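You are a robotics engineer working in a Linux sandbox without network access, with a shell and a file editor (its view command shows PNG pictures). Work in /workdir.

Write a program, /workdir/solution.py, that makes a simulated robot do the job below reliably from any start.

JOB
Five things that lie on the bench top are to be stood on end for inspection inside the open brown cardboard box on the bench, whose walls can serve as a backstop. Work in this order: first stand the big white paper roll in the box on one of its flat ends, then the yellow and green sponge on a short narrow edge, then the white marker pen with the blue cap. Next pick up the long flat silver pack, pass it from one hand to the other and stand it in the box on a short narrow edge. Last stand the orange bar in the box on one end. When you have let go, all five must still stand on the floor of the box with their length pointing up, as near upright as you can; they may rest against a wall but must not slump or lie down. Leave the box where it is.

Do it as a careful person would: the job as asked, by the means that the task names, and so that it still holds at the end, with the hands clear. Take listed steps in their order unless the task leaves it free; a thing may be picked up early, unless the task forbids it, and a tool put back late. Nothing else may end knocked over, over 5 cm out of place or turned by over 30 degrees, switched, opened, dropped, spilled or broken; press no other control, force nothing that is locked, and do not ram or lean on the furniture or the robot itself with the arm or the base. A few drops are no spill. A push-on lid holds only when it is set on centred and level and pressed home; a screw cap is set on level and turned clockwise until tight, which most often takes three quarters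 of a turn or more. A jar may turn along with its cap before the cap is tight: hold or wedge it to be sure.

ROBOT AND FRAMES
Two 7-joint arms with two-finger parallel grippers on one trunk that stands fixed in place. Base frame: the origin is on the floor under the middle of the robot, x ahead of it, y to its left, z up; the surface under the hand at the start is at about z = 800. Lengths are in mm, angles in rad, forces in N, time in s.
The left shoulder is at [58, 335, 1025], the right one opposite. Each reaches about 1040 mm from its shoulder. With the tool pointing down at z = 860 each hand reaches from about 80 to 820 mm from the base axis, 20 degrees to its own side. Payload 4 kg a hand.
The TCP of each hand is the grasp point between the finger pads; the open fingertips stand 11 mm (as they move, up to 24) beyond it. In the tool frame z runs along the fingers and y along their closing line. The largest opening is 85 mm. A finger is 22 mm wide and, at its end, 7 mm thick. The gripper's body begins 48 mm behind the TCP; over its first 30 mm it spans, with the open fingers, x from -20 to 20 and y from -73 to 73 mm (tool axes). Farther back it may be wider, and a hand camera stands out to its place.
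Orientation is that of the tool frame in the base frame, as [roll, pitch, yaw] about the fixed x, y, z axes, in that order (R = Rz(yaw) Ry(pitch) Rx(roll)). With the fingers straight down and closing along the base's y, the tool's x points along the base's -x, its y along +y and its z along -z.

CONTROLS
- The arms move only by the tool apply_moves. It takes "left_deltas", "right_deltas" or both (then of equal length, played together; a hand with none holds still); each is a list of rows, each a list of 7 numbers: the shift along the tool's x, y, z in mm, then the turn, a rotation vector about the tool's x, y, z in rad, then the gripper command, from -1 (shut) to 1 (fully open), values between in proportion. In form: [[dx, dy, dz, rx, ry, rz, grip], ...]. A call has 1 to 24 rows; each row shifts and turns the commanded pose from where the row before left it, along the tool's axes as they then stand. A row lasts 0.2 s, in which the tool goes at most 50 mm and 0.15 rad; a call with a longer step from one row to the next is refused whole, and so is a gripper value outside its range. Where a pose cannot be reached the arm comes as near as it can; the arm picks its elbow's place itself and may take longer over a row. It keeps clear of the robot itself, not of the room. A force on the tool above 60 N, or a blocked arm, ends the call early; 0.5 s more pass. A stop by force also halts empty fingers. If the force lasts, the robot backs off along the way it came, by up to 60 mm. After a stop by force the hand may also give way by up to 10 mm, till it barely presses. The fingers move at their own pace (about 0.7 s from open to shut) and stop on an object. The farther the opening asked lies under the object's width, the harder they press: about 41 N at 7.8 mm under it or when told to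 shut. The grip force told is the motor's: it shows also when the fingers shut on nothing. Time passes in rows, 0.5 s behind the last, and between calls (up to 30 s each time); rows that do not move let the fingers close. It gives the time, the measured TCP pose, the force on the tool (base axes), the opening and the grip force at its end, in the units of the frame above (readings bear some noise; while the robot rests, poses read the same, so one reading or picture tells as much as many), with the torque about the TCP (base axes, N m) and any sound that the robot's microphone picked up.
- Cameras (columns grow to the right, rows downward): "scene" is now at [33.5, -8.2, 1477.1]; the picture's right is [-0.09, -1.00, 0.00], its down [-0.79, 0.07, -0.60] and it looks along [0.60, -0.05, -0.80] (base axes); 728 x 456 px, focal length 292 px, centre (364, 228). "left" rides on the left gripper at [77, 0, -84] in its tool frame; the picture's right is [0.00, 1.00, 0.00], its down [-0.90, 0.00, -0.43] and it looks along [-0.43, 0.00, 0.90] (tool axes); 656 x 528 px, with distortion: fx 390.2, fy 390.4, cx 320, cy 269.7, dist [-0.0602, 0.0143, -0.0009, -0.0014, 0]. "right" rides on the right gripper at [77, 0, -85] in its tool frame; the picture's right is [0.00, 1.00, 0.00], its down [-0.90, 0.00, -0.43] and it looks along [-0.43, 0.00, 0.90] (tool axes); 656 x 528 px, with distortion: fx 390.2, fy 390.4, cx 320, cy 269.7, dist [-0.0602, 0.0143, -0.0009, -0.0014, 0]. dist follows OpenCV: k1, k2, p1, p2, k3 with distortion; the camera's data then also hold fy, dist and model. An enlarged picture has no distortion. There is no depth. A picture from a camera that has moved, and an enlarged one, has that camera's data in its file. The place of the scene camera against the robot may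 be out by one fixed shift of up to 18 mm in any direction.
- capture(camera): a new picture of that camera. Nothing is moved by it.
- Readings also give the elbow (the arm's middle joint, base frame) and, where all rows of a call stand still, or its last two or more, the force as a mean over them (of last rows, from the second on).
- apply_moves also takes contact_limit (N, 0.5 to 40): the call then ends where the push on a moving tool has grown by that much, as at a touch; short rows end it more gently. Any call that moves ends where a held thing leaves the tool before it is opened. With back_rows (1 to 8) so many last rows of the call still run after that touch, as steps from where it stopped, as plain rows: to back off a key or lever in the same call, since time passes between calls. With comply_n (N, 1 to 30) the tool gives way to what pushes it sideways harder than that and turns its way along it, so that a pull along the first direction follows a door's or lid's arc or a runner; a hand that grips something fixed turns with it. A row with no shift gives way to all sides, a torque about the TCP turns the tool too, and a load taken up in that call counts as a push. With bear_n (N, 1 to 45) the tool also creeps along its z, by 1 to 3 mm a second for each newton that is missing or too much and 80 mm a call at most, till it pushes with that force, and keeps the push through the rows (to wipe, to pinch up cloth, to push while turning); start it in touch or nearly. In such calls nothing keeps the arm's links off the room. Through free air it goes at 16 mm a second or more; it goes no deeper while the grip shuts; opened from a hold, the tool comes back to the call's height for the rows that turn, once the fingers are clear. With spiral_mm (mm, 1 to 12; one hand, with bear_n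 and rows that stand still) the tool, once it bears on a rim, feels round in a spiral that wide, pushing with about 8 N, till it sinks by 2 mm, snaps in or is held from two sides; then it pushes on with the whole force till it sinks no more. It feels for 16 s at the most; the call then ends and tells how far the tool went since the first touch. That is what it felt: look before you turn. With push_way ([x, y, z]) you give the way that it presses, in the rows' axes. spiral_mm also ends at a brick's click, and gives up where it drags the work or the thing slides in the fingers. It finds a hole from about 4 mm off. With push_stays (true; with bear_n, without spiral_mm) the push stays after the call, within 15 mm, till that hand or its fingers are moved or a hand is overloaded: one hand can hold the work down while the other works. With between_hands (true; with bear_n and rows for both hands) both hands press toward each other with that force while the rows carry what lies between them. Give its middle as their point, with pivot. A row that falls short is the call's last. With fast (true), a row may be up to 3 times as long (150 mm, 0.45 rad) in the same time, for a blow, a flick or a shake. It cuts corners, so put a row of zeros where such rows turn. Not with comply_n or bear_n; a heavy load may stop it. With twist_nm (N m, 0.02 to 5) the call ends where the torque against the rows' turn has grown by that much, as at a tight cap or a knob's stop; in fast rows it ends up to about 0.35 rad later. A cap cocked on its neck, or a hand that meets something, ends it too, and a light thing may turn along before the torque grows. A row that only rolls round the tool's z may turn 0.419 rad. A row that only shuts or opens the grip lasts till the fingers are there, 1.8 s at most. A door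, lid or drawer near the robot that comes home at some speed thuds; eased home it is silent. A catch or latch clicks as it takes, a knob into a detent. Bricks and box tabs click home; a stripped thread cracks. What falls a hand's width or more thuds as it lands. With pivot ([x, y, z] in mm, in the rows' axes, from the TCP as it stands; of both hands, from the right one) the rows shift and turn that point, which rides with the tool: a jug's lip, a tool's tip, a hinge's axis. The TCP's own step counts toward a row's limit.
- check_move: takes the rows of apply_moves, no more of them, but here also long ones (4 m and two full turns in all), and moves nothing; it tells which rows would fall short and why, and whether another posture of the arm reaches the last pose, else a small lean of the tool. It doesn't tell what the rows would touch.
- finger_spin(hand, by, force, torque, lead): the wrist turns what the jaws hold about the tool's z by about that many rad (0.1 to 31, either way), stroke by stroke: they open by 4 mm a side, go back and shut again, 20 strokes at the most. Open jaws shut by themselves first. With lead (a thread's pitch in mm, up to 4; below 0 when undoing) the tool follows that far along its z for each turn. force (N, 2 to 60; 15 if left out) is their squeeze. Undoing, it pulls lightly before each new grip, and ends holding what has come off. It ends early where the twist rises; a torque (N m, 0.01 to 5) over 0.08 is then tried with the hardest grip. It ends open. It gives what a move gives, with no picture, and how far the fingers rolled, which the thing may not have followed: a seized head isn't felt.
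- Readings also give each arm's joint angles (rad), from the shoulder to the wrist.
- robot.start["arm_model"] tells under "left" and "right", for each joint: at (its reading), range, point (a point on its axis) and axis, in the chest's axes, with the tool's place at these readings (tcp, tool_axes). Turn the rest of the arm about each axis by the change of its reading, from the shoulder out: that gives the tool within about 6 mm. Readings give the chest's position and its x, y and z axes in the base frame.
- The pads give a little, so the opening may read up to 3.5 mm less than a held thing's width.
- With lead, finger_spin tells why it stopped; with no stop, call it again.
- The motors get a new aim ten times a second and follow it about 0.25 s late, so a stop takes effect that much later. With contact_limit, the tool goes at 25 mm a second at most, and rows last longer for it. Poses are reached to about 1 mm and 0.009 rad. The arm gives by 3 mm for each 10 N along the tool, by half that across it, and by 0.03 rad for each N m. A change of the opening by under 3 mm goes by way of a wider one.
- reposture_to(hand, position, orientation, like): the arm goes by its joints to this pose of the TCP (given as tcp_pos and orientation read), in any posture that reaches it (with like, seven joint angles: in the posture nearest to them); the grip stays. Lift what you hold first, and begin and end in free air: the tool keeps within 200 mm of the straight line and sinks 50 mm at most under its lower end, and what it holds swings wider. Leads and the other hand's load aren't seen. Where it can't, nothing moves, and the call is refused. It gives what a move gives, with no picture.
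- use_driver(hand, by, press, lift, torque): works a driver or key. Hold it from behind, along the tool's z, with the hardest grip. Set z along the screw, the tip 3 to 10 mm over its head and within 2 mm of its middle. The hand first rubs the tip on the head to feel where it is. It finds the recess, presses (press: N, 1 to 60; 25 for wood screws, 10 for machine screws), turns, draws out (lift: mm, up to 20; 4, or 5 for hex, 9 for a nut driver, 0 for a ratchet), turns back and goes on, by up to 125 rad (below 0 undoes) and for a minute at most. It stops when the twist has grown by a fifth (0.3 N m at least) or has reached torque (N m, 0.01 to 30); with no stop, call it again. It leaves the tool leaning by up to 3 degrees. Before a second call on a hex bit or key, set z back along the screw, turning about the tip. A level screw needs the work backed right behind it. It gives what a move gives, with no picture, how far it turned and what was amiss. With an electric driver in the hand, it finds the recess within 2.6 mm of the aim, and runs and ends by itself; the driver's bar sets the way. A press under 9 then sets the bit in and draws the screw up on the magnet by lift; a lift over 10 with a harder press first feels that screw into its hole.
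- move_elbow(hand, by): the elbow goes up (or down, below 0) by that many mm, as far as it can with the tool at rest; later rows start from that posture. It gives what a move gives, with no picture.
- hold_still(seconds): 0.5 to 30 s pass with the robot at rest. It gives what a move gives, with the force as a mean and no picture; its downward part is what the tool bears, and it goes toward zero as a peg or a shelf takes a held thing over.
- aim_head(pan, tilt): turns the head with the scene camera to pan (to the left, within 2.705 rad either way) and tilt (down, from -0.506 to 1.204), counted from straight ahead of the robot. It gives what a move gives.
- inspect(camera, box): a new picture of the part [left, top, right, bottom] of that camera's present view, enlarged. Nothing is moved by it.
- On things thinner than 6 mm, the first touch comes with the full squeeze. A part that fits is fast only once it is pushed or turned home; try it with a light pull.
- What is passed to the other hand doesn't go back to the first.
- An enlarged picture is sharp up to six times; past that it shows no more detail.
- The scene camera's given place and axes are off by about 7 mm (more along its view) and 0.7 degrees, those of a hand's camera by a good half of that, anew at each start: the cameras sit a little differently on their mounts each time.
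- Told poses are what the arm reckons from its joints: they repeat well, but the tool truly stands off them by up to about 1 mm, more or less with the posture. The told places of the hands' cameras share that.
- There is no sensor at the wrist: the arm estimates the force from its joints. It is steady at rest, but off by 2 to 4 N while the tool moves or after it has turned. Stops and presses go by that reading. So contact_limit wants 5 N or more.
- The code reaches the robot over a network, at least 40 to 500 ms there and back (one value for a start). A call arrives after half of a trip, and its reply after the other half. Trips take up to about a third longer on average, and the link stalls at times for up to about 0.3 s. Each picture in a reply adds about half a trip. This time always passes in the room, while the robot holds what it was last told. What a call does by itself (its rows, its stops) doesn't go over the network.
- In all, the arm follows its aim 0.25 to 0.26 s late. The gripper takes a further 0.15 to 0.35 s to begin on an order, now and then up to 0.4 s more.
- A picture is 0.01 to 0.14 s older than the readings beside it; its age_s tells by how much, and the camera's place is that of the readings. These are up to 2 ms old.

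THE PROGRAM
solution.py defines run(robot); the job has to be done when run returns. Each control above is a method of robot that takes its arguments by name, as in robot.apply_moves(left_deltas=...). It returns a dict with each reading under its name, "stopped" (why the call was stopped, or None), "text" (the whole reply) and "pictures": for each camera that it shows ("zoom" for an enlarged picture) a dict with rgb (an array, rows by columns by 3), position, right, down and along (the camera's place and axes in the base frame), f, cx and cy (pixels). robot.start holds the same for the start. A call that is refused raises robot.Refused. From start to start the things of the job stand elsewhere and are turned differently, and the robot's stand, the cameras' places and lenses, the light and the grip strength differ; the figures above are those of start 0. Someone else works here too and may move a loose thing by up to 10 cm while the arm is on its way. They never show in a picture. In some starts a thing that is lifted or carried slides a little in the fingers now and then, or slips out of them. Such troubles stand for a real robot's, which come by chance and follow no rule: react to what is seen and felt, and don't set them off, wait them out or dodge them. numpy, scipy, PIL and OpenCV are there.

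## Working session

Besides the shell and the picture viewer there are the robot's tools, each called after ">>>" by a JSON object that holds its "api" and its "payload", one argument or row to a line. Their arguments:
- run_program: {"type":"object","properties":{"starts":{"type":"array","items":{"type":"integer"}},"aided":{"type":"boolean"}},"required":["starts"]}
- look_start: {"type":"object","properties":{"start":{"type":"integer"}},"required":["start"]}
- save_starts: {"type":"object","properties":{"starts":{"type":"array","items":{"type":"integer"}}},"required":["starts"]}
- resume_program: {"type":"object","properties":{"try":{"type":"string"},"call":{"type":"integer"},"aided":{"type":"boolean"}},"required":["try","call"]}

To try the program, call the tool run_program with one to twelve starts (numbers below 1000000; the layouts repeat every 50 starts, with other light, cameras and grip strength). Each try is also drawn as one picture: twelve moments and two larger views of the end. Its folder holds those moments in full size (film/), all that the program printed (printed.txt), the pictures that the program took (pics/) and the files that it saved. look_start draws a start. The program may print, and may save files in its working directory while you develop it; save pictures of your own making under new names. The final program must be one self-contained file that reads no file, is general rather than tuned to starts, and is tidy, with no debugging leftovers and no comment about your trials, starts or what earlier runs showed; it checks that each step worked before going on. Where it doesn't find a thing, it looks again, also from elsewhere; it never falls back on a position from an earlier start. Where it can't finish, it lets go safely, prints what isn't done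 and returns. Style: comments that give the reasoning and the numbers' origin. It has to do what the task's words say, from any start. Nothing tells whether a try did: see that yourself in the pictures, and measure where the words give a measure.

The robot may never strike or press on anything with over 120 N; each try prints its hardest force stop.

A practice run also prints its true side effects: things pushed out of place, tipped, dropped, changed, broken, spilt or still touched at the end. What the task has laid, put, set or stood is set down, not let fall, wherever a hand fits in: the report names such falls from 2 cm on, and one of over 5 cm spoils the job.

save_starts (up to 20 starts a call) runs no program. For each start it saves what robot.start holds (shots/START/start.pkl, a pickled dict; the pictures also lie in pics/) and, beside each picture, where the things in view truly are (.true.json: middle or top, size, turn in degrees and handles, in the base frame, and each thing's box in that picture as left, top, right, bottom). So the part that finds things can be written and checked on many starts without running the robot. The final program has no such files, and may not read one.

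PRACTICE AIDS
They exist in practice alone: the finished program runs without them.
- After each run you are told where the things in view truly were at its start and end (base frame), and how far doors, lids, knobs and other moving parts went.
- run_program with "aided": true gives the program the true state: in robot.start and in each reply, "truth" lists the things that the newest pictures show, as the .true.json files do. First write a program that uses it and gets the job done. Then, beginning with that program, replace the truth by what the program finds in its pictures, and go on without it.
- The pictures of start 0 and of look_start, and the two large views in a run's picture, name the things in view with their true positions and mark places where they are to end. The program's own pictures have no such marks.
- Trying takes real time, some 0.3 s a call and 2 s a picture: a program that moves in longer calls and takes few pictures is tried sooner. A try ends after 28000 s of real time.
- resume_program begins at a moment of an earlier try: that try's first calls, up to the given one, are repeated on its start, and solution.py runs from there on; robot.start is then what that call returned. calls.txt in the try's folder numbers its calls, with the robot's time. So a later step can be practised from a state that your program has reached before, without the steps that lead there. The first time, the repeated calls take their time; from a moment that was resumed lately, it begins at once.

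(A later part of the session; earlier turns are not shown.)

```bash
cd /workdir; cat > truth.py <<'E'
import json,glob,pickle,os,numpy as np
def load(s):
    T={}
    for f in glob.glob(f'/workdir/shots/{s}/pics/*.true.json'):
        for t in json.load(open(f))['things']:
            if t['name'] in T and 'centre' in T[t['name']]: continue
            T[t['name']]=t
    return T
def boxpose(T):
    # from flap pivots: left/right at +-181 along box x, front/back at +-136 along box y
    out=[]
    for k,t in T.items():
        if 'flap' in k:
            a=np.array(t['axis'][:2]);a/=np.linalg.norm(a); p=np.array(t['pivot'][:2]); c=np.array(t['centre'][:2])
            n=np.array([-a[1],a[0]]); 
            if n@(c-p)<0: n=-n
            h=180 if k[:4] in('left','righ') else 135
            yaw=np.degrees(np.arctan2(n[1],n[0]))+(0 if h==180 else 90)
            out.append((p-n*h,(yaw+90)%180-90))
    t=T.get('stock carton')
    if t: 
        c=t.get('centre',t.get('top')); return np.array(c[:2]),(t['yaw']+90)%180-90
    if not out: return None
    return np.mean([o[0] for o in out],0),out[0][1]
def yawof(t):
    yaw=t.get('yaw')
    if yaw is None:
        c=np.array(t['corners']); e=[c[1]-c[0],c[2]-c[1]]; e=max(e,key=lambda v:np.hypot(*v[:2])); yaw=np.degrees(np.arctan2(e[1],e[0]))
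    return yaw
if __name__=='__main__':
  for s in sorted(int(x) for x in os.listdir('shots')):
    T=load(s); d=pickle.load(open(f'shots/{s}/start.pkl','rb'))
    b=boxpose(T)
    o=f'{s:2d} '+(f'{b[0][0]:.0f},{b[0][1]:.0f} y{b[1]:.0f} | ' if b else '-- | ')
    for n in ['till roll','sponge','marker pen','dried fish pack','crisp bar']:
        t=T.get(n)
        if not t: o+=f'{n[:4]} -- | '; continue
        o+=f"{t['centre'][0]:.0f},{t['centre'][1]:.0f} y{yawof(t):.0f} | "
    print(o, ''.join(sorted(k[:1] for k in T if 'flap' in k)), np.round(d['left_tcp_pos']), np.round(d['right_tcp_pos']), d['head pan, tilt'], round(d['pictures']['scene']['f']),round(d['pictures']['left']['f']))
E
python3 truth.py
```

```text
 0 796,28 y17 | 521,393 y-126 | 508,215 y98 | 435,226 y96 | 470,-150 y-90 | 470,-350 y-90 |  bfl [ 482.  250. 1069.] [ 436. -145. 1073.] [-0.091, 0.925] 292 390
 1 823,-172 y12 | 429,496 y66 | 613,93 y-135 | 627,291 y-138 | 520,-100 y-90 | 520,-300 y-90 |  fr [ 474.  266. 1072.] [ 445. -116. 1063.] [0.337, 0.866] 346 390
 2 851,17 y-71 | 580,259 y168 | 410,382 y-167 | 537,15 y-148 | 470,-150 y-90 | 470,-350 y-90 |  fl [ 476.  262. 1077.] [ 425. -175. 1130.] [-0.03, 1.026] 288 390
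 3 893,-78 y-76 | 586,372 y21 | 420,-36 y102 | 598,111 y33 | 520,-200 y-90 | 520,-400 y-90 |  br [ 445.  117. 1105.] [ 429. -164. 1054.] [-0.112, 0.897] 373 390
 4 782,-143 y76 | 499,377 y-9 | 367,283 y177 | 518,215 y-118 | 470,-150 y-90 | 470,-350 y-90 |  blr [ 480.  255. 1072.] [ 443. -124. 1066.] [0.223, 0.949] 326 390
 5 795,-106 y75 | 415,363 y97 | 305,48 y110 | 476,-78 y22 | 420,-200 y-90 | 420,-400 y-90 |  blr [ 435.  147. 1050.] [ 483. -349. 1063.] [-0.038, 0.876] 307 390
 6 803,-103 y11 | 524,330 y24 | 427,194 y-115 | 513,65 y82 | 470,-150 y-90 | 470,-350 y-90 |  bl [ 498.  218. 1051.] [ 424. -179. 1149.] [0.024, 0.948] 375 390
 7 857,-96 y81 | 408,450 y38 | 504,74 y-152 | 479,195 y-26 | 420,-100 y-90 | 420,-300 y-90 |  fr [ 467.  278. 1100.] [ 500. -213. 1051.] [0.115, 0.89] 339 390
 8 848,-179 y53 | 494,424 y122 | 440,289 y119 | 488,72 y107 | 470,-150 y-90 | 470,-350 y-90 |  bl [ 416.  196. 1101.] [ 417. -195. 1091.] [0.063, 0.892] 369 390
 9 894,-51 y86 | 601,395 y-110 | 414,126 y132 | 639,87 y124 | 520,-150 y-90 | 520,-350 y-90 |  f [ 417.  192. 1108.] [ 413. -203. 1092.] [0.024, 0.955] 334 390
10 879,108 y-9 | 525,351 y-42 | 548,219 y-141 | 497,34 y-29 | 520,-150 y-90 | 520,-350 y-90 |  l [ 476.  262. 1086.] [ 363.  -96. 1147.] [-0.099, 0.935] 325 390
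11 925,-166 y82 | 463,349 y-79 | 494,219 y97 | 429,51 y-85 | 520,-150 y-90 | 520,-350 y-90 |  b [ 429.  165. 1122.] [ 432. -156. 1071.] [0.241, 0.941] 329 390
12 895,106 y38 | 455,292 y170 | 611,252 y106 | 578,71 y172 | 520,-100 y-90 | 520,-300 y-90 |  bl [ 424.  179. 1122.] [ 430. -160. 1061.] [0.284, 0.864] 330 390
13 900,-196 y19 | 515,282 y-142 | 638,170 y168 | 498,-91 y-127 | 520,-200 y-90 | 520,-400 y-90 |  l [ 432.  157. 1061.] [ 377. -263. 1138.] [0.068, 0.925] 325 390
14 846,-43 y56 | 408,497 y-79 | 444,290 y140 | 523,101 y158 | 470,-100 y-90 | 470,-300 y-90 |  fr [ 477.  261. 1074.] [ 450.  -92. 1098.] [0.335, 0.888] 341 390
15 797,-200 y84 | 524,454 y-145 | 356,476 y-102 | 346,201 y81 | 420,-100 y-90 | 420,-300 y-90 |  b [ 432.  330. 1093.] [ 374.  -48. 1119.] [0.26, 0.977] 351 390
16 906,-33 y80 | 633,312 y13 | 483,360 y138 | 391,58 y89 | 520,-150 y-90 | 520,-350 y-90 |  b [ 410.  208. 1115.] [ 445. -115. 1115.] [0.232, 0.707] 279 390
17 801,-184 y59 | 537,394 y55 | 447,290 y-176 | 369,-26 y-120 | 470,-200 y-90 | 470,-400 y-90 |  fr [ 414.  200. 1121.] [ 467. -277. 1062.] [-0.056, 0.983] 360 390
18 851,-50 y-35 | 380,235 y55 | 555,-4 y151 | 455,119 y-10 | 470,-200 y-90 | 470,-400 y-90 |  fl [ 510.  190. 1050.] [ 477. -261. 1061.] [0.115, 0.953] 321 390
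19 799,-10 y-85 | 421,261 y-5 | 301,69 y-106 | 504,180 y-83 | 420,-200 y-90 | 420,-400 y-90 |  br [ 419.  191. 1105.] [ 397. -232. 1112.] [-0.073, 0.981] 363 390
20 883,-40 y76 | 370,230 y2 | 419,366 y168 | 458,78 y-93 | 470,-150 y-90 | 470,-350 y-90 |  fr [ 404.  220. 1141.] [ 492. -231. 1062.] [0.023, 0.785] 286 390
21 766,-90 y-56 | 517,407 y-94 | 453,259 y-170 | 380,-33 y81 | 420,-150 y-90 | 420,-350 y-90 |  br [ 425.  174. 1131.] [ 415. -198. 1091.] [0.126, 0.969] 302 390
22 907,-105 y-21 | 499,417 y73 | 588,261 y124 | 562,44 y9 | 520,-100 y-90 | 520,-300 y-90 |  l [ 417.  195. 1110.] [ 446. -113. 1102.] [0.175, 0.784] 365 390
23 746,55 y75 | 454,432 y6 | 421,318 y129 | 380,3 y25 | 470,-100 y-90 | 470,-300 y-90 |  blr [ 454.  299. 1065.] [ 440. -135. 1129.] [0.058, 0.874] 314 390
24 901,-21 y-38 | 529,286 y74 | 574,168 y167 | 573,-43 y-22 | 520,-200 y-90 | 520,-400 y-90 |  r [ 420.  188. 1098.] [ 410. -208. 1131.] [-0.208, 0.941] 276 390
25 758,-58 y-80 | 360,329 y-154 | 380,113 y170 | 491,306 y117 | 470,-100 y-90 | 470,-300 y-90 |  flr [ 408.  213. 1104.] [ 439. -135. 1056.] [0.291, 0.791] 290 390
26 759,-270 y-56 | 509,263 y-65 | 384,185 y-117 | 444,61 y144 | 420,-200 y-90 | 420,-400 y-90 |  fl [ 367.   82. 1135.] [ 456. -295. 1075.] [-0.087, 0.991] 361 390
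27 887,66 y82 | 593,323 y56 | 543,128 y-141 | 432,124 y-83 | 520,-150 y-90 | 520,-350 y-90 |  b [ 401.  225. 1149.] [ 438. -140. 1108.] [-0.211, 0.747] 288 390
28 827,17 y76 | 537,359 y73 | 430,30 y-111 | 371,-112 y1 | 420,-200 y-90 | 420,-400 y-90 |  bl [ 426.  173. 1087.] [ 491. -234. 1065.] [0.101, 0.988] 325 390
29 839,-58 y-41 | 508,352 y-81 | 526,164 y-109 | 560,9 y95 | 470,-150 y-90 | 470,-350 y-90 |  fl [ 495.  223. 1055.] [ 478. -258. 1065.] [-0.031, 0.853] 299 390
30 873,133 y4 | 366,307 y146 | 591,275 y-115 | 431,27 y-22 | 470,-150 y-90 | 470,-350 y-90 |  fr [ 462.  287. 1077.] [ 436. -147. 1077.] [-0.056, 0.867] 329 390
31 927,-170 y73 | 499,314 y91 | 411,97 y154 | 550,64 y-129 | 520,-150 y-90 | 520,-350 y-90 |  b [ 440.  136. 1136.] [ 429. -165. 1068.] [-0.065, 0.724] 297 390
32 916,133 y-85 | 507,489 y54 | 378,446 y127 | 459,253 y156 | 470,-100 y-90 | 470,-300 y-90 |  b [ 438.  323. 1094.] [ 454.  -76. 1087.] [0.148, 0.909] 293 390
33 847,-236 y89 | 532,381 y-118 | 416,189 y-175 | 367,-39 y138 | 470,-200 y-90 | 470,-400 y-90 |  f [ 427.  171. 1102.] [ 415. -198. 1151.] [0.042, 1.054] 283 390
34 879,-77 y-70 | 632,277 y148 | 497,259 y94 | 425,117 y111 | 520,-200 y-90 | 520,-400 y-90 |  f [ 408.  212. 1136.] [ 409. -211. 1143.] [-0.286, 0.845] 284 390
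35 795,-78 y-26 | 517,341 y34 | 337,190 y-102 | 440,-4 y-152 | 420,-200 y-90 | 420,-400 y-90 |  fl [ 417.  193. 1148.] [ 399. -228. 1109.] [0.134, 0.904] 272 390
36 764,38 y85 | 369,357 y86 | 500,48 y129 | 469,200 y-25 | 420,-150 y-90 | 420,-350 y-90 |  blr [ 408.  210. 1083.] [ 439. -136. 1094.] [0.218, 1.012] 289 390
37 690,-220 y-84 | 380,268 y-159 | 533,191 y104 | 386,167 y172 | 420,-150 y-90 | 420,-350 y-90 |  flr [ 425.  177. 1063.] [ 415. -199. 1104.] [-0.176, 1.011] 342 390
38 865,-184 y-83 | 556,366 y-47 | 529,-81 y177 | 409,62 y-54 | 520,-200 y-90 | 520,-400 y-90 |  f [ 442.  125. 1136.] [ 412. -204. 1077.] [0.159, 0.822] 318 390
39 806,-226 y-56 | 445,406 y-52 | 369,257 y162 | 403,-15 y-110 | 470,-150 y-90 | 470,-350 y-90 |  br [ 426.  173. 1109.] [ 414. -201. 1084.] [0.051, 1.063] 313 390
40 816,153 y-13 | 486,424 y32 | 500,234 y172 | 333,290 y-95 | 420,-100 y-90 | 420,-300 y-90 |  l [ 448.  308. 1116.] [ 375.  -29. 1146.] [0.052, 0.822] 352 390
41 838,-27 y-76 | 568,273 y106 | 567,72 y101 | 423,170 y-4 | 470,-100 y-90 | 470,-300 y-90 |  flr [ 472.  270. 1060.] [ 506. -198. 1047.] [0.002, 0.82] 297 390
42 799,1 y84 | 459,371 y-52 | 558,216 y-134 | 421,108 y40 | 520,-150 y-90 | 520,-350 y-90 |  blr [ 428.  169. 1083.] [ 444. -121. 1056.] [0.072, 1.009] 365 390
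43 835,-87 y-63 | 492,344 y-143 | 353,359 y107 | 362,159 y111 | 470,-150 y-90 | 470,-350 y-90 |  flr [ 487.  241. 1053.] [ 501. -210. 1046.] [-0.026, 0.922] 363 390
44 897,33 y84 | 466,409 y103 | 546,121 y-106 | 630,-26 y166 | 520,-150 y-90 | 520,-350 y-90 |  f [ 424.  178. 1064.] [ 436. -148. 1061.] [0.098, 0.836] 321 390
45 759,-146 y86 | 413,401 y-52 | 483,219 y-145 | 376,55 y-80 | 470,-100 y-90 | 470,-300 y-90 |  flr [ 491.  233. 1064.] [ 489. -237. 1052.] [0.126, 0.979] 320 390
46 806,-245 y7 | 468,459 y-161 | 414,265 y-100 | 503,81 y-44 | 470,-150 y-90 | 470,-350 y-90 |  bl [ 404.  221. 1136.] [ 428. -167. 1066.] [0.005, 0.909] 304 390
47 849,-135 y-82 | 451,413 y-54 | 467,134 y-177 | 468,-26 y-18 | 470,-150 y-90 | 470,-350 y-90 |  fl [ 443.  123. 1105.] [ 414. -201. 1115.] [0.164, 1.012] 324 390
48 733,73 y8 | 467,200 y-49 | 315,210 y-125 | 322,29 y-103 | 420,-200 y-90 | 420,-400 y-90 |  bfr [ 433.  153. 1052.] [ 482. -252. 1060.] [-0.059, 1.035] 319 390
49 871,-50 y-83 | 374,456 y74 | 517,389 y179 | 322,85 y82 | 420,-150 y-90 | 420,-350 y-90 |  b [ 394.  237. 1109.] [ 443. -124. 1055.] [-0.038, 0.775] 284 390
50 796,28 y17 | 521,393 y-126 | 508,215 y98 | 435,226 y96 | 470,-150 y-90 | 470,-350 y-90 |  bl [ 481.  252. 1087.] [ 437. -145. 1136.] [0.103, 0.916] 376 390
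51 823,-172 y12 | 429,496 y66 | 613,93 y-135 | 627,291 y-138 | 520,-100 y-90 | 520,-300 y-90 |  fr [ 392.  241. 1143.] [ 433. -153. 1134.] [0.258, 1.056] 279 390
52 851,17 y-71 | 580,259 y168 | 410,382 y-167 | 537,15 y-148 | 470,-150 y-90 | 470,-350 y-90 |  fl [ 409.  211. 1113.] [ 442. -125. 1072.] [0.103, 0.798] 373 390
53 893,-78 y-76 | 586,372 y21 | 420,-36 y102 | 598,111 y33 | 520,-200 y-90 | 520,-400 y-90 |  br [ 438.  142. 1063.] [ 408. -212. 1116.] [0.079, 0.838] 378 390
54 782,-143 y76 | 499,377 y-9 | 367,283 y177 | 518,215 y-118 | 470,-150 y-90 | 470,-350 y-90 |  blr [ 476.  262. 1076.] [ 439. -136. 1114.] [0.099, 0.833] 320 390
55 795,-106 y75 | 415,363 y97 | 305,48 y110 | 476,-78 y22 | 420,-200 y-90 | 420,-400 y-90 |  blr [ 437.  143. 1064.] [ 454. -300. 1098.] [-0.044, 0.908] 281 390
56 803,-103 y11 | 524,330 y24 | 427,194 y-115 | 513,65 y82 | 470,-150 y-90 | 470,-350 y-90 |  bl [ 486.  244. 1043.] [ 415. -198. 1148.] [-0.183, 1.049] 309 390
57 857,-96 y81 | 408,450 y38 | 504,74 y-152 | 479,195 y-26 | 420,-100 y-90 | 420,-300 y-90 |  fl [ 506.  199. 1050.] [ 442. -126. 1071.] [0.127, 0.805] 364 390
58 848,-179 y53 | 494,424 y122 | 440,289 y119 | 488,72 y106 | 470,-150 y-90 | 470,-350 y-90 |  bl [ 476.  262. 1085.] [ 488. -241. 1048.] [0.253, 0.813] 317 390
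59 894,-52 y86 | 601,395 y-110 | 414,126 y132 | 639,87 y124 | 520,-150 y-90 | 520,-350 y-90 |  fl [ 500.  214. 1061.] [ 427. -171. 1115.] [0.129, 0.888] 371 390
```

```bash
cd /workdir; mkdir -p v; cat > mont.py <<'E'
import sys,cv2,numpy as np
def mont(files,out,cols=3,w=None,labels=None):
    ims=[cv2.imread(f) if isinstance(f,str) else f for f in files]
    if w: ims=[cv2.resize(i,(w,int(i.shape[0]*w/i.shape[1])),interpolation=cv2.INTER_AREA) for i in ims]
    H=max(i.shape[0] for i in ims);W=max(i.shape[1] for i in ims)
    rows=(len(ims)+cols-1)//cols
    M=np.zeros((rows*H,cols*W,3),np.uint8)
    for k,i in enumerate(ims):
        i=i.copy()
        lab=labels[k] if labels else (files[k][-24:] if isinstance(files[k],str) else str(k))
        cv2.putText(i,str(lab),(5,15),0,0.5,(0,0,255),1)
        M[k//cols*H:k//cols*H+i.shape[0],k%cols*W:k%cols*W+i.shape[1]]=i
    cv2.imwrite(out,M)
if __name__=='__main__':
    mont(sys.argv[4:],sys.argv[1],int(sys.argv[2]),int(sys.argv[3]) or None)
E
python3 - <<'E'
import pickle,cv2
from mont import mont
ss=[3,5,10,15,16,26,32,37,48]
mont([pickle.load(open(f'shots/{s}/start.pkl','rb'))['pictures']['scene']['rgb'][...,::-1].copy() for s in ss],'v/m.png',3,660,ss)
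E
```

```text
(no output)
```

View /workdir/v/m.png

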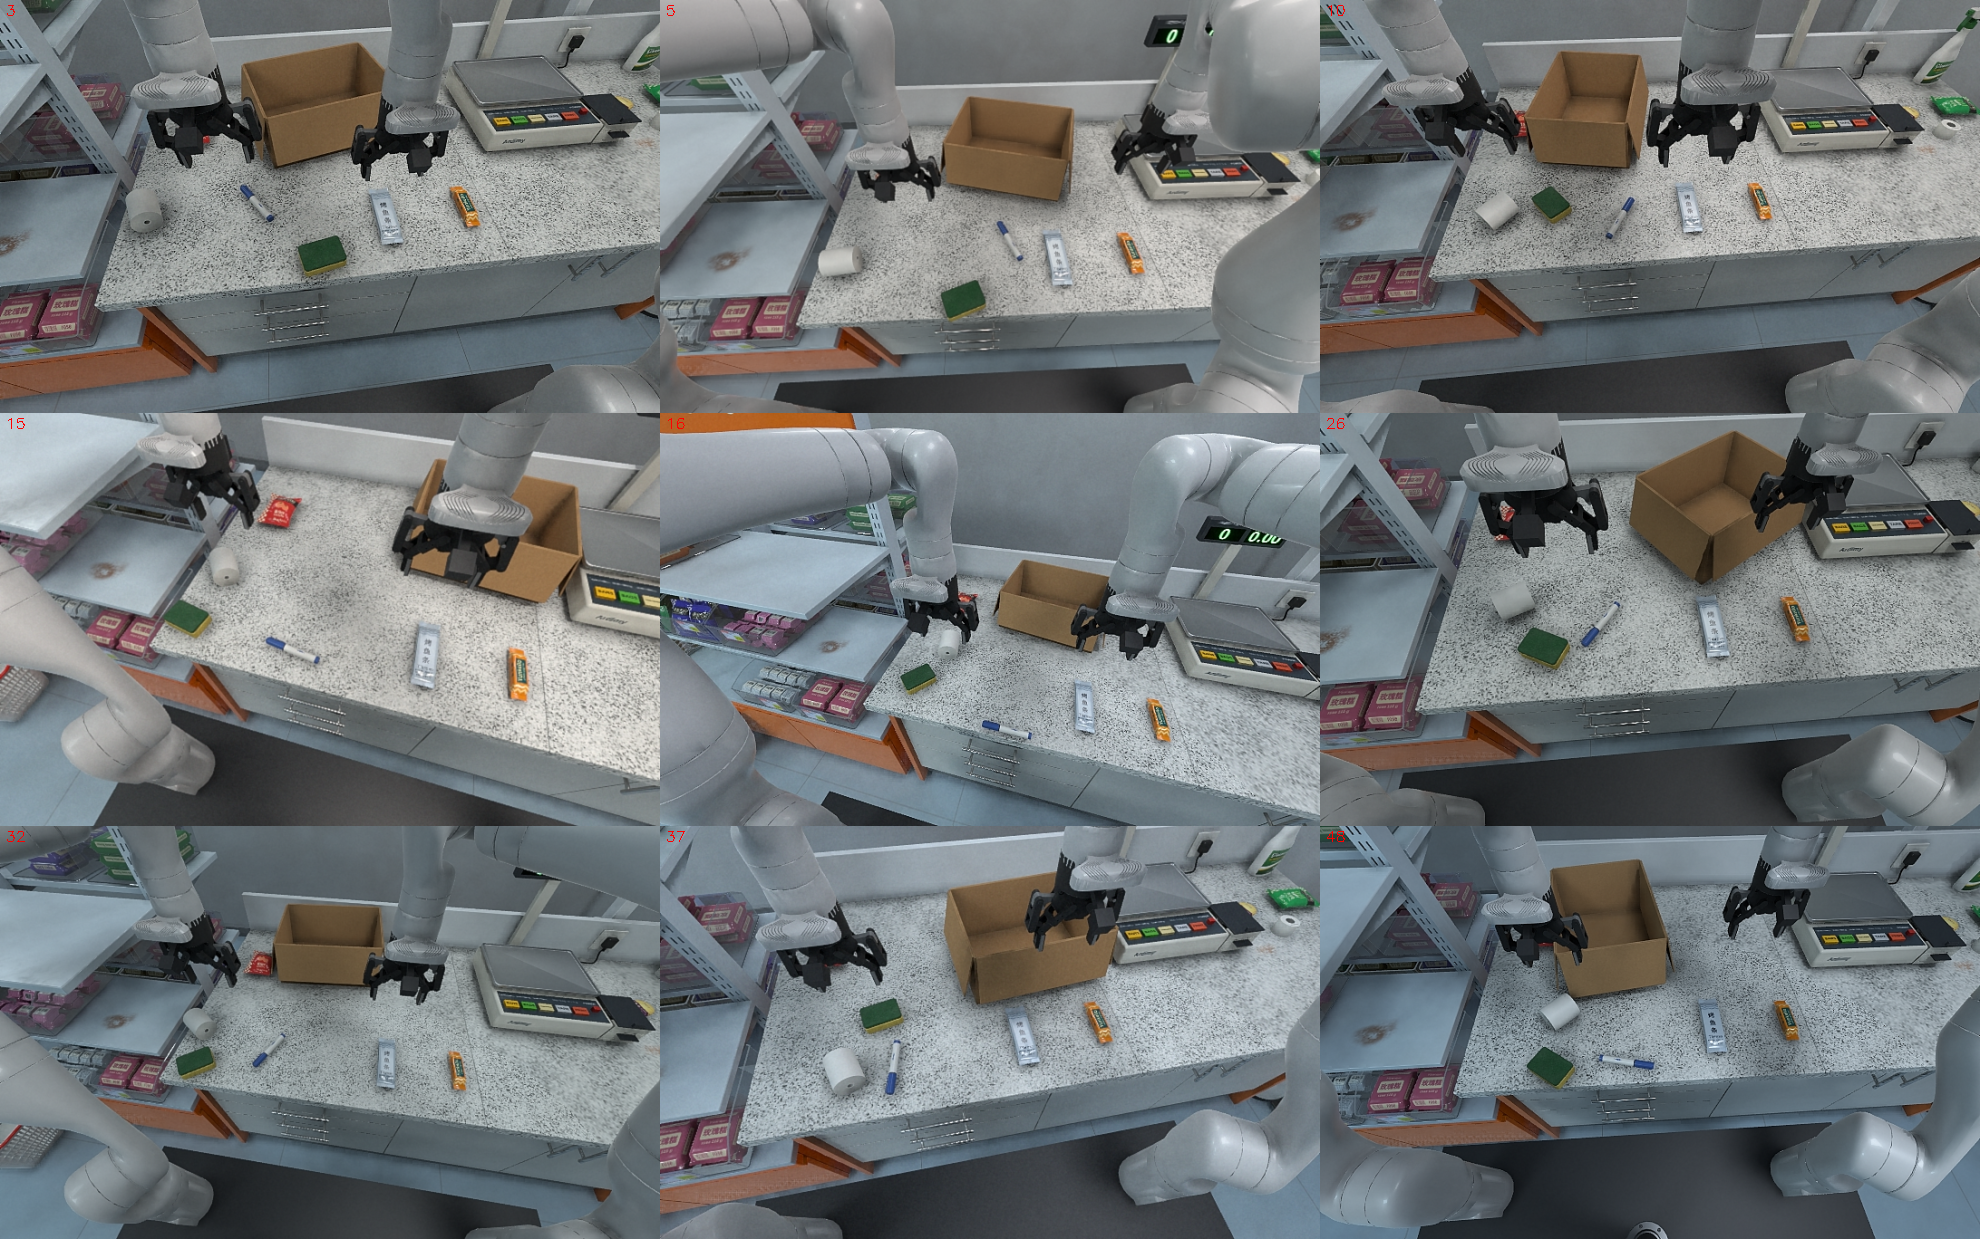

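```bash
cd /workdir; cat > solution.py <<'E'
import numpy as np, time, pickle, os
from scipy.spatial.transform import Rotation as Rot
def pose(r,h): return np.array(r[h+'_tcp_pos']), Rot.from_euler('xyz',r[h+'_orientation']).as_matrix()
def rows(p0,R0,p1,R1,g):
    rv=Rot.from_matrix(R0.T@R1).as_rotvec()
    n=int(max(np.linalg.norm(p1-p0)/40,np.linalg.norm(rv)/0.14,1))+1
    out=[];R=R0
    for i in range(n):
        out.append(list(R.T@(p1-p0)/n)+list(rv/n)+[g]); R=R@Rot.from_rotvec(rv/n).as_matrix()
    return out
def frame(z,x):
    z=np.array(z,float);z/=np.linalg.norm(z);x=np.array(x,float);x-=z*(x@z);x/=np.linalg.norm(x)
    return np.c_[x,np.cross(z,x),z]
def run(robot):
    r=robot.start
    print(os.getcwd(), os.listdir('.'), os.path.exists('/workdir/truth.py'), os.cpu_count())
    print([a for a in dir(robot) if a[0]!='_'])
    print(r.get('truth'))
    def go(h,p,R,g=1):
        nonlocal r
        p0,R0=pose(r,h); rw=rows(p0,R0,np.array(p,float),R,g)
        c=robot.check_move(**{h+'_deltas':rw[:24]}); print('CHECK',c)
        for i in range(0,len(rw),24):
            r=robot.apply_moves(**{h+'_deltas':rw[i:i+24]})
        print(r['text'], list(r.keys()), list(r['pictures'].keys()))
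    z=robot.inspect(camera='right',box=[230,110,400,310]); print(z['text'], {k:(v if k!='rgb' else v.shape) for k,v in z['pictures']['zoom'].items()})
    robot.inspect(camera='right',box=[20,130,190,300])
    robot.inspect(camera='left',box=[190,90,390,270])
    robot.inspect(camera='scene',box=[380,200,500,280])
    # side view of pack and bar
    go('right',[470,-230,900],frame([0,1,-0.8],[0,0,1]))
    robot.capture(camera='right')
    # grippers look at each other
    go('right',[450,-120,1100],frame([0,1,0],[0,0,1]))
    go('left',[520,120,1100],frame([1,0,0],[0,0,1]))
    robot.capture(camera='right')
    robot.capture(camera='scene')
E
```

```text
(no output)
```

>>> {"api": "run_program", "payload": {
  "starts": [0],
  "aided": true
}}

```text
start 0: the program ran to its end; ended at 13 s after 13 calls; force stops 0; side effects: none; picture: runs/005_start0/film.png
truly, at the start (base frame, mm): till roll middle [521.0, 393.0, 833.0], turned -126.0 degrees; sponge middle [508.0, 215.0, 816.0]; marker pen middle [435.0, 226.0, 809.0], turned 96.0 degrees; dried fish pack middle [470.0, -150.0, 810.0], turned -90.0 degrees; crisp bar middle [470.0, -350.0, 814.0], turned -90.0 degrees; left carton flap middle [610.0, -31.0, 904.0], turned to 12.0 degrees (shut 0.0, open 270.0); back carton flap middle [751.0, 171.0, 904.0], turned to 11.9 degrees (shut 0.0, open 270.0); top bench drawer middle [590.0, 104.0, 686.0], slid to 0.0 (shut 0.0, open 455.0); stock carton middle [796.0, 28.0, 885.0], turned 17.0 degrees; front carton flap middle [841.0, -116.0, 904.0], turned to 11.9 degrees (shut 0.0, open 270.0)
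truly, at the end (base frame, mm): till roll middle [521.0, 393.0, 833.0], turned -126.0 degrees; sponge middle [508.0, 215.0, 816.0]; marker pen middle [435.0, 226.0, 809.0], turned 96.0 degrees; dried fish pack middle [470.0, -150.0, 810.0], turned -90.0 degrees; crisp bar middle [470.0, -350.0, 814.0], turned -90.0 degrees; left carton flap middle [610.0, -31.0, 904.0], turned to 12.0 degrees (shut 0.0, open 270.0); back carton flap middle [751.0, 171.0, 904.0], turned to 11.9 degrees (shut 0.0, open 270.0); stock carton middle [796.0, 28.0, 885.0], turned 17.0 degrees; top bench drawer middle [590.0, 104.0, 686.0], slid to 0.0 (shut 0.0, open 455.0); front carton flap middle [841.0, -116.0, 904.0], turned to 11.9 degrees (shut 0.0, open 270.0)
truly, parts that move: left carton flap turns from 0 (shut) to 270 (open) degrees: 12 at the start, 12 to 12 on the way, 12 at the end; back carton flap turns from 0 (shut) to 270 (open) degrees: 11.9 at the start, 11.9 to 11.9 on the way, 11.9 at the end; top bench drawer slides from 0 (shut) to 455 (open) mm: 0 at the start, 0 to 0 on the way, 0 at the end; front carton flap turns from 0 (shut) to 270 (open) degrees: 11.9 at the start, 11.9 to 11.9 on the way, 11.9 at the end; bars key slides from 0 (shut) to 3 (open) mm: -0 at the start, -0 to -0 on the way, -0 at the end; bags key slides from 0 (shut) to 3 (open) mm: -0 at the start, -0 to -0 on the way, -0 at the end; crackers key slides from 0 (shut) to 3 (open) mm: -0 at the start, -0 to -0 on the way, -0 at the end
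0, 'foot_top_z': [800.0, 820.0]}, {'name': 'crisp bar', 'centre': [470.0, -350.0, 814.0], 'size': [30.0, 28.0, 125.0], 'yaw': -90.0, 'tilt': 90, 'foot_top_z': [800.0, 828.0]}, {'name': 'left carton flap', 'centre': [610.0, -31.0, 904.0], 'moves': 'turns', 'axis': [-0.3, 0.95, 0.0], 'pivot': [624.0, -26.0, 967.0], 'now': 12.0, 'shut_open': [0.0, 270.0]}, {'name': 'back carton flap', 'centre': [751.0, 171.0, 904.0], 'moves': 'turns', 'axis': [0.95, 0.3, 0.0], 'pivot': [755.0, 157.0, 967.0], 'now': 11.9, 'shut_open': [0.0, 270.0]}, {'name': 'top bench drawer', 'centre': [590.0, 104.0, 686.0], 'handles': [[352.0, 104.0, 700.0]], 'moves': 'slides', 'axis': [-1.0, 0.0, 0.0], 'now': 0.0, 'shut_open': [0.0, 455.0]}, {'name': 'stock carton', 'centre': [796.0, 28.0, 885.0], 'size': [360.0, 270.0, 170.0], 'yaw': 17.0, 'tilt': 0, 'foot_top_z': [800.0, 970.0]}, {'name': 'front carton flap', 'centre': [841.0, -116.0, 904.0], 'moves': 'turns', 'axis': [-0.95, -0.3, 0.0], 'pivot': [837.0, -101.0, 967.0], 'now': 11.9, 'shut_open': [0.0, 270.0]}], 'pictures': {}}
time_s: 11.7
left_tcp_pos: [505.2, 170.2, 1087.0]
left_orientation: [2.019, -0.749, 2.016]
left_force: [0.8, -3.5, 3.4]
left_ft_torque: [0.0, 0.42, 0.32]
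left_width: 85.0
left_grasp_force: 0.0
left_joint angles: [0.363, 0.733, -1.019, 1.792, 1.499, 2.044, 3.063]
left_elbow: [323.0, 239.1, 1341.1]
left hand out of reach, approached as far as the arm can: row 15 (row 15: joint 6, 7 at its end (1 is at the shoulder); short by 5.0 mm and 0.105 rad)
right_tcp_pos: [449.7, -119.4, 1100.2]
right_orientation: [-3.098, -1.567, 1.529]
right_force: [2.3, -0.8, 2.9]
right_ft_torque: [-0.5, 0.13, 0.83]
right_width: 85.0
right_grasp_force: 0.0
right_joint angles: [-0.817, 0.808, -0.862, 1.97, -1.107, 1.176, 2.433]
right_elbow: [259.9, -554.2, 1319.0]
left joints allow a turn about the tool's z of: [0.0, -6.109]
chest position: [-0.1, -0.1, 1024.8]
chest axes: [[1.0, 0.0, 0.0], [0.0, 1.0, 0.0], [0.0, 0.0, 1.0]]
head pan, tilt: [-0.091, 0.925] ['stopped', 'text', 'time_s', 'left_tcp_pos', 'left_orientation', 'left_force', 'left_ft_torque', 'left_width', 'left_grasp_force', 'left_joint angles', 'left_elbow', 'left hand out of reach, approached as far as the arm can', 'right_tcp_pos', 'right_orientation', 'right_force', 'right_ft_torque', 'right_width', 'right_grasp_force', 'right_joint angles', 'right_elbow', "left joints allow a turn about the tool's z of", 'chest position', 'chest axes', 'head pan, tilt', 'truth', 'pictures'] []
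```

```bash
cd /workdir; ls -R runs/005_start0; cat runs/005_start0/calls.txt | cut -c1-200; cut -c1-600 runs/005_start0/printed.txt | head -70
```

```text
runs/005_start0:
calls.txt
film
film.png
pics
printed.txt
solution.py

runs/005_start0/film:
00_0s.png
01_0s.png
02_5s.png
03_5s.png
04_5s.png
05_12s.png
06_12s.png
07_12s.png
08_12s.png
09_12s.png
10_13s.png
11_13s.png

runs/005_start0/pics:
000_left.json
000_left.png
000_right.json
000_right.png
000_scene.json
000_scene.png
001_zoom.json
001_zoom.png
002_zoom.json
002_zoom.png
003_zoom.json
003_zoom.png
004_zoom.json
004_zoom.png
008_right.json
008_right.png
014_right.json
014_right.png
015_scene.json
015_scene.png
1 0.2 s inspect
2 0.5 s inspect
3 0.9 s inspect
4 1.3 s inspect
5 1.7 s check_move
6 5.0 s apply_moves
7 5.3 s capture
8 5.6 s check_move
9 7.6 s apply_moves
10 7.8 s check_move
11 11.7 s apply_moves
12 11.9 s capture
13 12.3 s capture
/workdir/runs/005_start0 ['.link', 'solution.py', 'printed.txt', 'pics'] True 2
['Refused', 'start']
[{'name': 'till roll', 'centre': [521.0, 393.0, 833.0], 'size': [80.0, 66.0, 66.0], 'yaw': -126.0, 'tilt': 0, 'foot_top_z': [800.0, 866.0]}, {'name': 'sponge', 'centre': [508.0, 215.0, 816.0], 'corners': [[544.0, 175.0, 803.0], [531.0, 264.0, 829.0], [472.0, 255.0, 803.0], [485.0, 166.0, 803.0]], 'top_z': 832.0}, {'name': 'marker pen', 'centre': [435.0, 226.0, 809.0], 'size': [135.0, 20.0, 18.0], 'yaw': 96.0, 'tilt': 0, 'foot_top_z': [800.0, 818.0]}, {'name': 'dried fish pack', 'centre': [470.0, -150.0, 810.0], 'size': [49.0, 20.0, 166.0], 'yaw': -90.0, 'tilt': 90, 'foot_top_z': [800.0, 820.0]
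2.61 times; it has an f, cx and cy of its own {'position': array([ 359.1, -145.9, 1157.7]), 'right': array([-1.e-04,  1.e+00, -5.e-04]), 'down': array([9.028e-01, 4.000e-04, 4.300e-01]), 'along': array([ 4.300e-01, -5.000e-04, -9.028e-01]), 'f': 1019.1, 'cx': 340.7, 'cy': 421.7, 'age_s': 0.027, 'rgb': (527, 656, 3)}
CHECK {'stopped': None, 'text': 'every row is in reach', 'every row is in reach': '', 'truth': [{'name': 'till roll', 'centre': [521.0, 393.0, 833.0], 'size': [80.0, 66.0, 66.0], 'yaw': -126.0, 'tilt': 0, 'foot_top_z': [800.0, 866.0]}, {'name': 'sponge', 'centre': [508.0, 215.0, 816.0], 'corners': [[544.0, 175.0, 803.0], [531.0, 264.0, 829.0], [472.0, 255.0, 803.0], [485.0, 166.0, 803.0]], 'top_z': 832.0}, {'name': 'marker pen', 'centre': [435.0, 226.0, 809.0], 'size': [135.0, 20.0, 18.0], 'yaw': 96.0, 'tilt': 0, 'foot_top_z': [800.0, 818.0]}, {'name': 'dried fish pack', 'centre': [470.0, -150
time_s: 5.0
left_tcp_pos: [482.2, 250.3, 1068.9]
left_orientation: [-3.141, 0.0, 3.142]
left_force: [1.0, 0.0, -0.4]
left_ft_torque: [-0.09, 0.11, -0.02]
left_width: 85.0
left_grasp_force: 0.0
left_joint angles: [-0.367, 0.396, -0.827, 1.422, 0.29, 1.449, 2.686]
left_elbow: [204.9, 393.9, 1414.9]
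right_tcp_pos: [469.6, -230.3, 899.6]
right_orientation: [-3.137, -0.897, 1.568]
right_force: [2.0, -1.9, 3.0]
right_ft_torque: [0.03, 0.15, 0.69]
right_width: 85.0
right_grasp_force: 0.2
right_joint angles: [-0.689, 0.749, -0.531, 1.874, -0.642, 0.956, 2.283]
right_elbow: [275.2, -514.9, 1335.1]
right joints allow a turn about the tool's z of: [5.76, -2.443]
chest position: [-0.1, -0.1, 1024.8]
chest axes: [[1.0, 0.0, 0.0], [0.0, 1.0, 0.0], [0.0, 0.0, 1.0]]
head pan, tilt: [-0.091, 0.925] ['stopped', 'text', 'time_s', 'left_tcp_pos', 'left_orientation', 'left_force', 'left_ft_torque', 'left_width', 'left_grasp_force', 'left_joint angles', 'left_elbow', 'right_tcp_pos', 'right_orientation', 'right_force', 'right_ft_torque', 'right_width', 'right_grasp_force', 'right_joint angles', 'right_elbow', "right joints allow a turn about the tool's z of", 'chest position', 'chest axes', 'head pan, tilt', 'truth', 'pictures'] []
CHECK {'stopped': None, 'text': 'every row is in reach', 'every row is in reach': '', 'truth': [{'name': 'till roll', 'centre': [521.0, 393.0, 833.0], 'size': [80.0, 66.0, 66.0], 'yaw': -126.0, 'tilt': 0, 'foot_top_z': [800.0, 866.0]}, {'name': 'sponge', 'centre': [508.0, 215.0, 816.0], 'corners': [[544.0, 175.0, 803.0], [531.0, 264.0, 829.0], [472.0, 255.0, 803.0], [485.0, 166.0, 803.0]], 'top_z': 832.0}, {'name': 'marker pen', 'centre': [435.0, 226.0, 809.0], 'size': [135.0, 20.0, 18.0], 'yaw': 96.0, 'tilt': 0, 'foot_top_z': [800.0, 818.0]}, {'name': 'dried fish pack', 'centre': [470.0, -150
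time_s: 7.6
left_tcp_pos: [482.2, 250.2, 1068.9]
left_orientation: [-3.141, 0.0, 3.14]
left_force: [0.2, -0.9, 0.3]
left_ft_torque: [0.06, -0.02, -0.03]
left_width: 85.0
left_grasp_force: 0.1
left_joint angles: [-0.367, 0.396, -0.827, 1.422, 0.29, 1.449, 2.686]
left_elbow: [204.9, 393.9, 1414.9]
right_tcp_pos: [449.5, -119.2, 1100.8]
right_orientation: [3.126, -1.564, 1.588]
right_force: [1.8, -0.7, 3.0]
right_ft_torque: [-0.46, 0.19, 0.76]
right_width: 85.0
right_grasp_force: 0.1
right_joint angles: [-0.815, 0.805, -0.862, 1.97, -1.107, 1.176, 2.429]
right_elbow: [259.8, -553.0, 1319.9]
right joints allow a turn about the tool's z of: [5.585, -2.793]
chest position: [-0.1, -0.1, 1024.8]
chest axes: [[1.0, 0.0, 0.0], [0.0, 1.0, 0.0], [0.0, 0.0, 1.0]]
head pan, tilt: [-0.091, 0.925] ['stopped', 'text', 'time_s', 'left_tcp_pos', 'left_orientation', 'left_force', 'left_ft_torque', 'left_width', 'left_grasp_force', 'left_joint angles', 'left_elbow', 'right_tcp_pos', 'right_orientation', 'right_force', 'right_ft_torque', 'right_width', 'right_grasp_force', 'right_joint angles', 'right_elbow', "right joints allow a turn about the tool's z of", 'chest position', 'chest axes', 'head pan, tilt', 'truth', 'pictures'] []
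CHECK {'stopped': None, 'text': 'left hand would fall short: row 15, 16, 17, 18, 19, 20, 21, 22, 23 (row 15: joint 6, 7 at its end (1 is at the shoulder); short by 5.0 mm and 0.105 rad; another posture of the arm reaches the last pose)', 'left hand would fall short': 'row 15, 16, 17, 18, 19, 20, 21, 22, 23 (row 15: joint 6, 7 at its end (1 is at the shoulder); short by 5.0 mm and 0.105 rad; another posture of the arm reaches the last pose)', 'truth': [{'name': 'till roll', 'centre': [521.0, 393.0, 833.0], 'size': [80.0, 66.0, 66.0], 'yaw': -126.0, 'tilt': 0, 'foot_top_z': [800.0, 866.0]}, {'na
time_s: 11.7
left_tcp_pos: [505.2, 170.2, 1087.0]
left_orientation: [2.019, -0.749, 2.016]
left_force: [0.8, -3.5, 3.4]
left_ft_torque: [0.0, 0.42, 0.32]
left_width: 85.0
left_grasp_force: 0.0
left_joint angles: [0.363, 0.733, -1.019, 1.792, 1.499, 2.044, 3.063]
left_elbow: [323.0, 239.1, 1341.1]
left hand out of reach, approached as far as the arm can: row 15 (row 15: joint 6, 7 at its end (1 is at the shoulder); short by 5.0 mm and 0.105 rad)
right_tcp_pos: [449.7, -119.4, 1100.2]
right_orientation: [-3.098, -1.567, 1.529]
right_force: [2.3, -0.8, 2.9]
right_ft_torque: [-0.5, 0.13, 0.83]
right_width: 85.0
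right_grasp_force: 0.0
right_joint angles: [-0.817, 0.808, -0.862, 1.97, -1.107, 1.176, 2.433]
right_elbow: [259.9, -554.2, 1319.0]
left joints allow a turn about the tool's z of: [0.0, -6.109]
chest position: [-0.1, -0.1, 1024.8]
chest axes: [[1.0, 0.0, 0.0], [0.0, 1.0, 0.0], [0.0, 0.0, 1.0]]
```

```bash
cd /workdir; P=runs/005_start0/pics; python3 mont.py v/m.png 3 0 $P/001_zoom.png $P/002_zoom.png $P/003_zoom.png $P/008_right.png $P/014_right.png $P/015_scene.png
```

```text
(no output)
```

View /workdir/v/m.png

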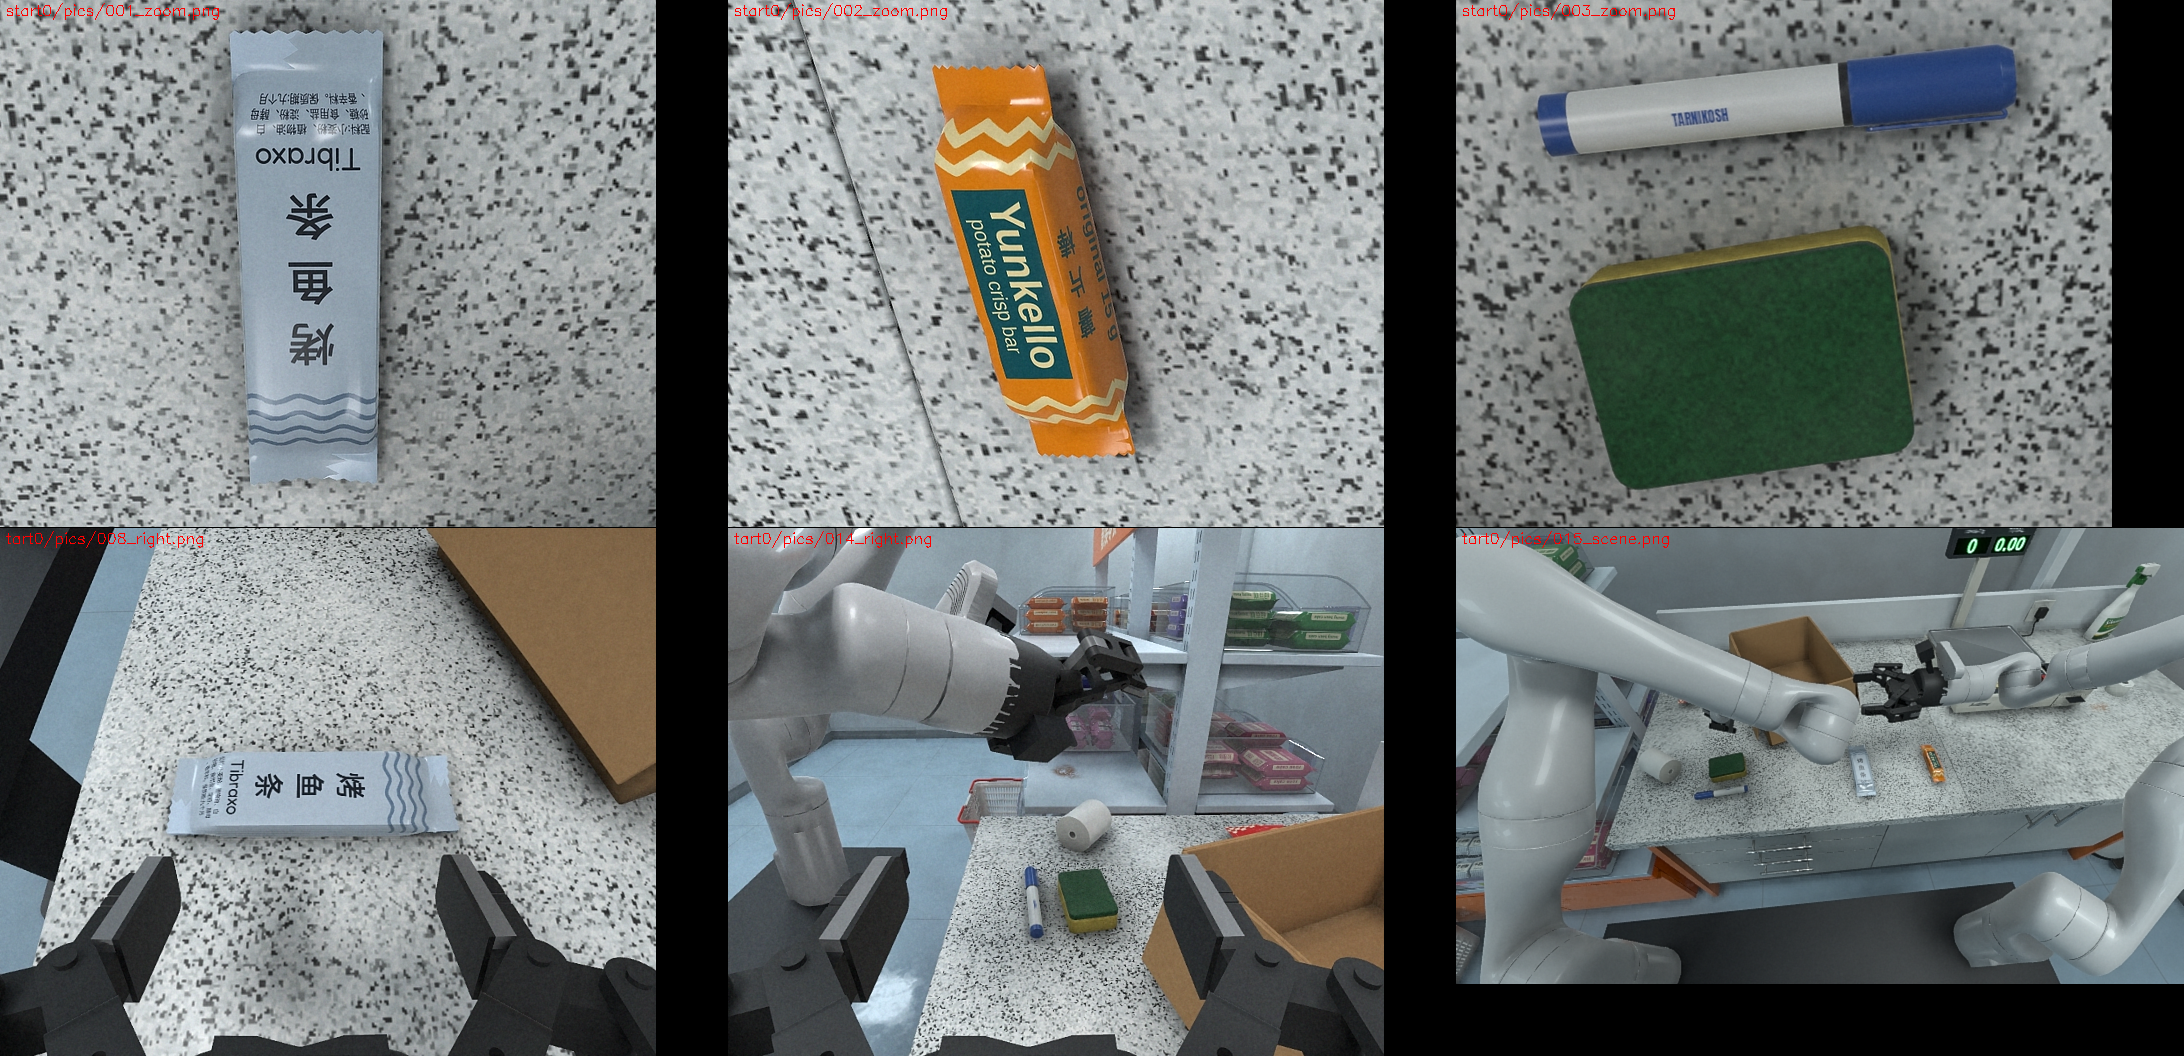

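```bash
cd /workdir; cat > dev.py <<'E'
import numpy as np, time, pickle, os
from scipy.spatial.transform import Rotation as Rot
np.set_printoptions(precision=2,suppress=True,linewidth=200)
def pose(r,h): return np.array(r[h+'_tcp_pos']), Rot.from_euler('xyz',r[h+'_orientation']).as_matrix()
def rows(p0,R0,p1,R1,g,step=40,n=None):
    rv=Rot.from_matrix(R0.T@R1).as_rotvec()
    n=n or int(max(np.linalg.norm(p1-p0)/step,np.linalg.norm(rv)/0.14))+1
    out=[];R=R0
    for i in range(n):
        out.append(list(R.T@(p1-p0)/n)+list(rv/n)+[g]); R=R@Rot.from_rotvec(rv/n).as_matrix()
    return out
def frame(z,x):
    z=np.array(z,float);z/=np.linalg.norm(z);x=np.array(x,float);x-=z*(x@z);x/=np.linalg.norm(x)
    return np.c_[x,np.cross(z,x),z]
class D:
    def __init__(s,robot):
        s.robot=robot; s.r=robot.start; s.g={'left':1,'right':1}
    def show(s,h,tag=''):
        r=s.r; print(tag,h,r['time_s'],r[h+'_tcp_pos'],r[h+'_orientation'],'F',r[h+'_force'],'T',r[h+'_ft_torque'],'w',r[h+'_width'],r[h+'_grasp_force'],r[h+'_joint angles'],r['stopped'],[(k,v) for k,v in r.items() if not k.startswith(('left_','right_','chest','head','time','text','truth','pict','stopped')) and 'allow' not in k])
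    def go(s,h,p,R=None,g=None,step=40,**kw):
        if g is not None: s.g[h]=g
        p0,R0=pose(s.r,h); R=R0 if R is None else R
        rw=rows(p0,R0,np.array(p,float),R,s.g[h],step)
        for i in range(0,len(rw),24):
            s.r=s.robot.apply_moves(**{h+'_deltas':rw[i:i+24]},**kw)
            if s.r['stopped']: break
        s.show(h,f'go {np.array(p)}')
    def grip(s,h,g):
        s.g[h]=g; s.r=s.robot.apply_moves(**{h+'_deltas':[[0]*6+[g]]}); s.show(h,f'grip {g}')
    def truth(s,name,cam='scene'):
        r=s.robot.capture(camera=cam)
        for t in r['truth']:
            if name in t['name']: print('TRUTH',t); return t
E
cat > solution.py <<'E'
import sys; sys.path.insert(0,'/workdir')
from dev import *
def run(robot):
    d=D(robot)
    down=frame([0,0,-1],[-1,0,0])
    for name,c,L,zz in [('fish',[470,-150],166,820),('crisp',[470,-350],125,822)]:
        d.go('right',[c[0]+20,c[1],900],down,1)
        d.go('right',[c[0]+20,c[1],zz])
        d.grip('right',-1)
        d.go('right',[c[0]+20,c[1],1000])
        d.truth(name)
        Rh=frame([0.3,1,0],[0,0,-1])
        Rh=Rot.from_rotvec([0,0,1.2]).as_matrix()@frame([1,0,0],[0,0,1])
        Rh=frame([1,0,0],[0,0,1])
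        # tool x was -x of base: +x end of the thing goes down
        P=np.array([c[0]+110,c[1]-80,1000.])
        P=np.array([560,-290 if name=='fish' else -420,1000.])
        d.go('right',P,Rot.from_rotvec([0,0,0.9]).as_matrix()@Rh)
        d.truth(name)
        P[2]=800+L/2-20+15
        d.go('right',P)
        P[2]-=30
        d.go('right',P,step=2,contact_limit=5)
        d.truth(name)
        robot.inspect(camera='scene',box=[400,140,560,260])
        d.grip('right',1)
        robot.hold_still(seconds=2)
        d.truth(name)
        p,R=pose(d.r,'right'); d.go('right',p-R[:,2]*50)
        d.go('right',p-R[:,2]*50+[0,0,200]); d.go('right',[450,-300,1050],down)
        d.truth(name)
E
```

```text
(no output)
```

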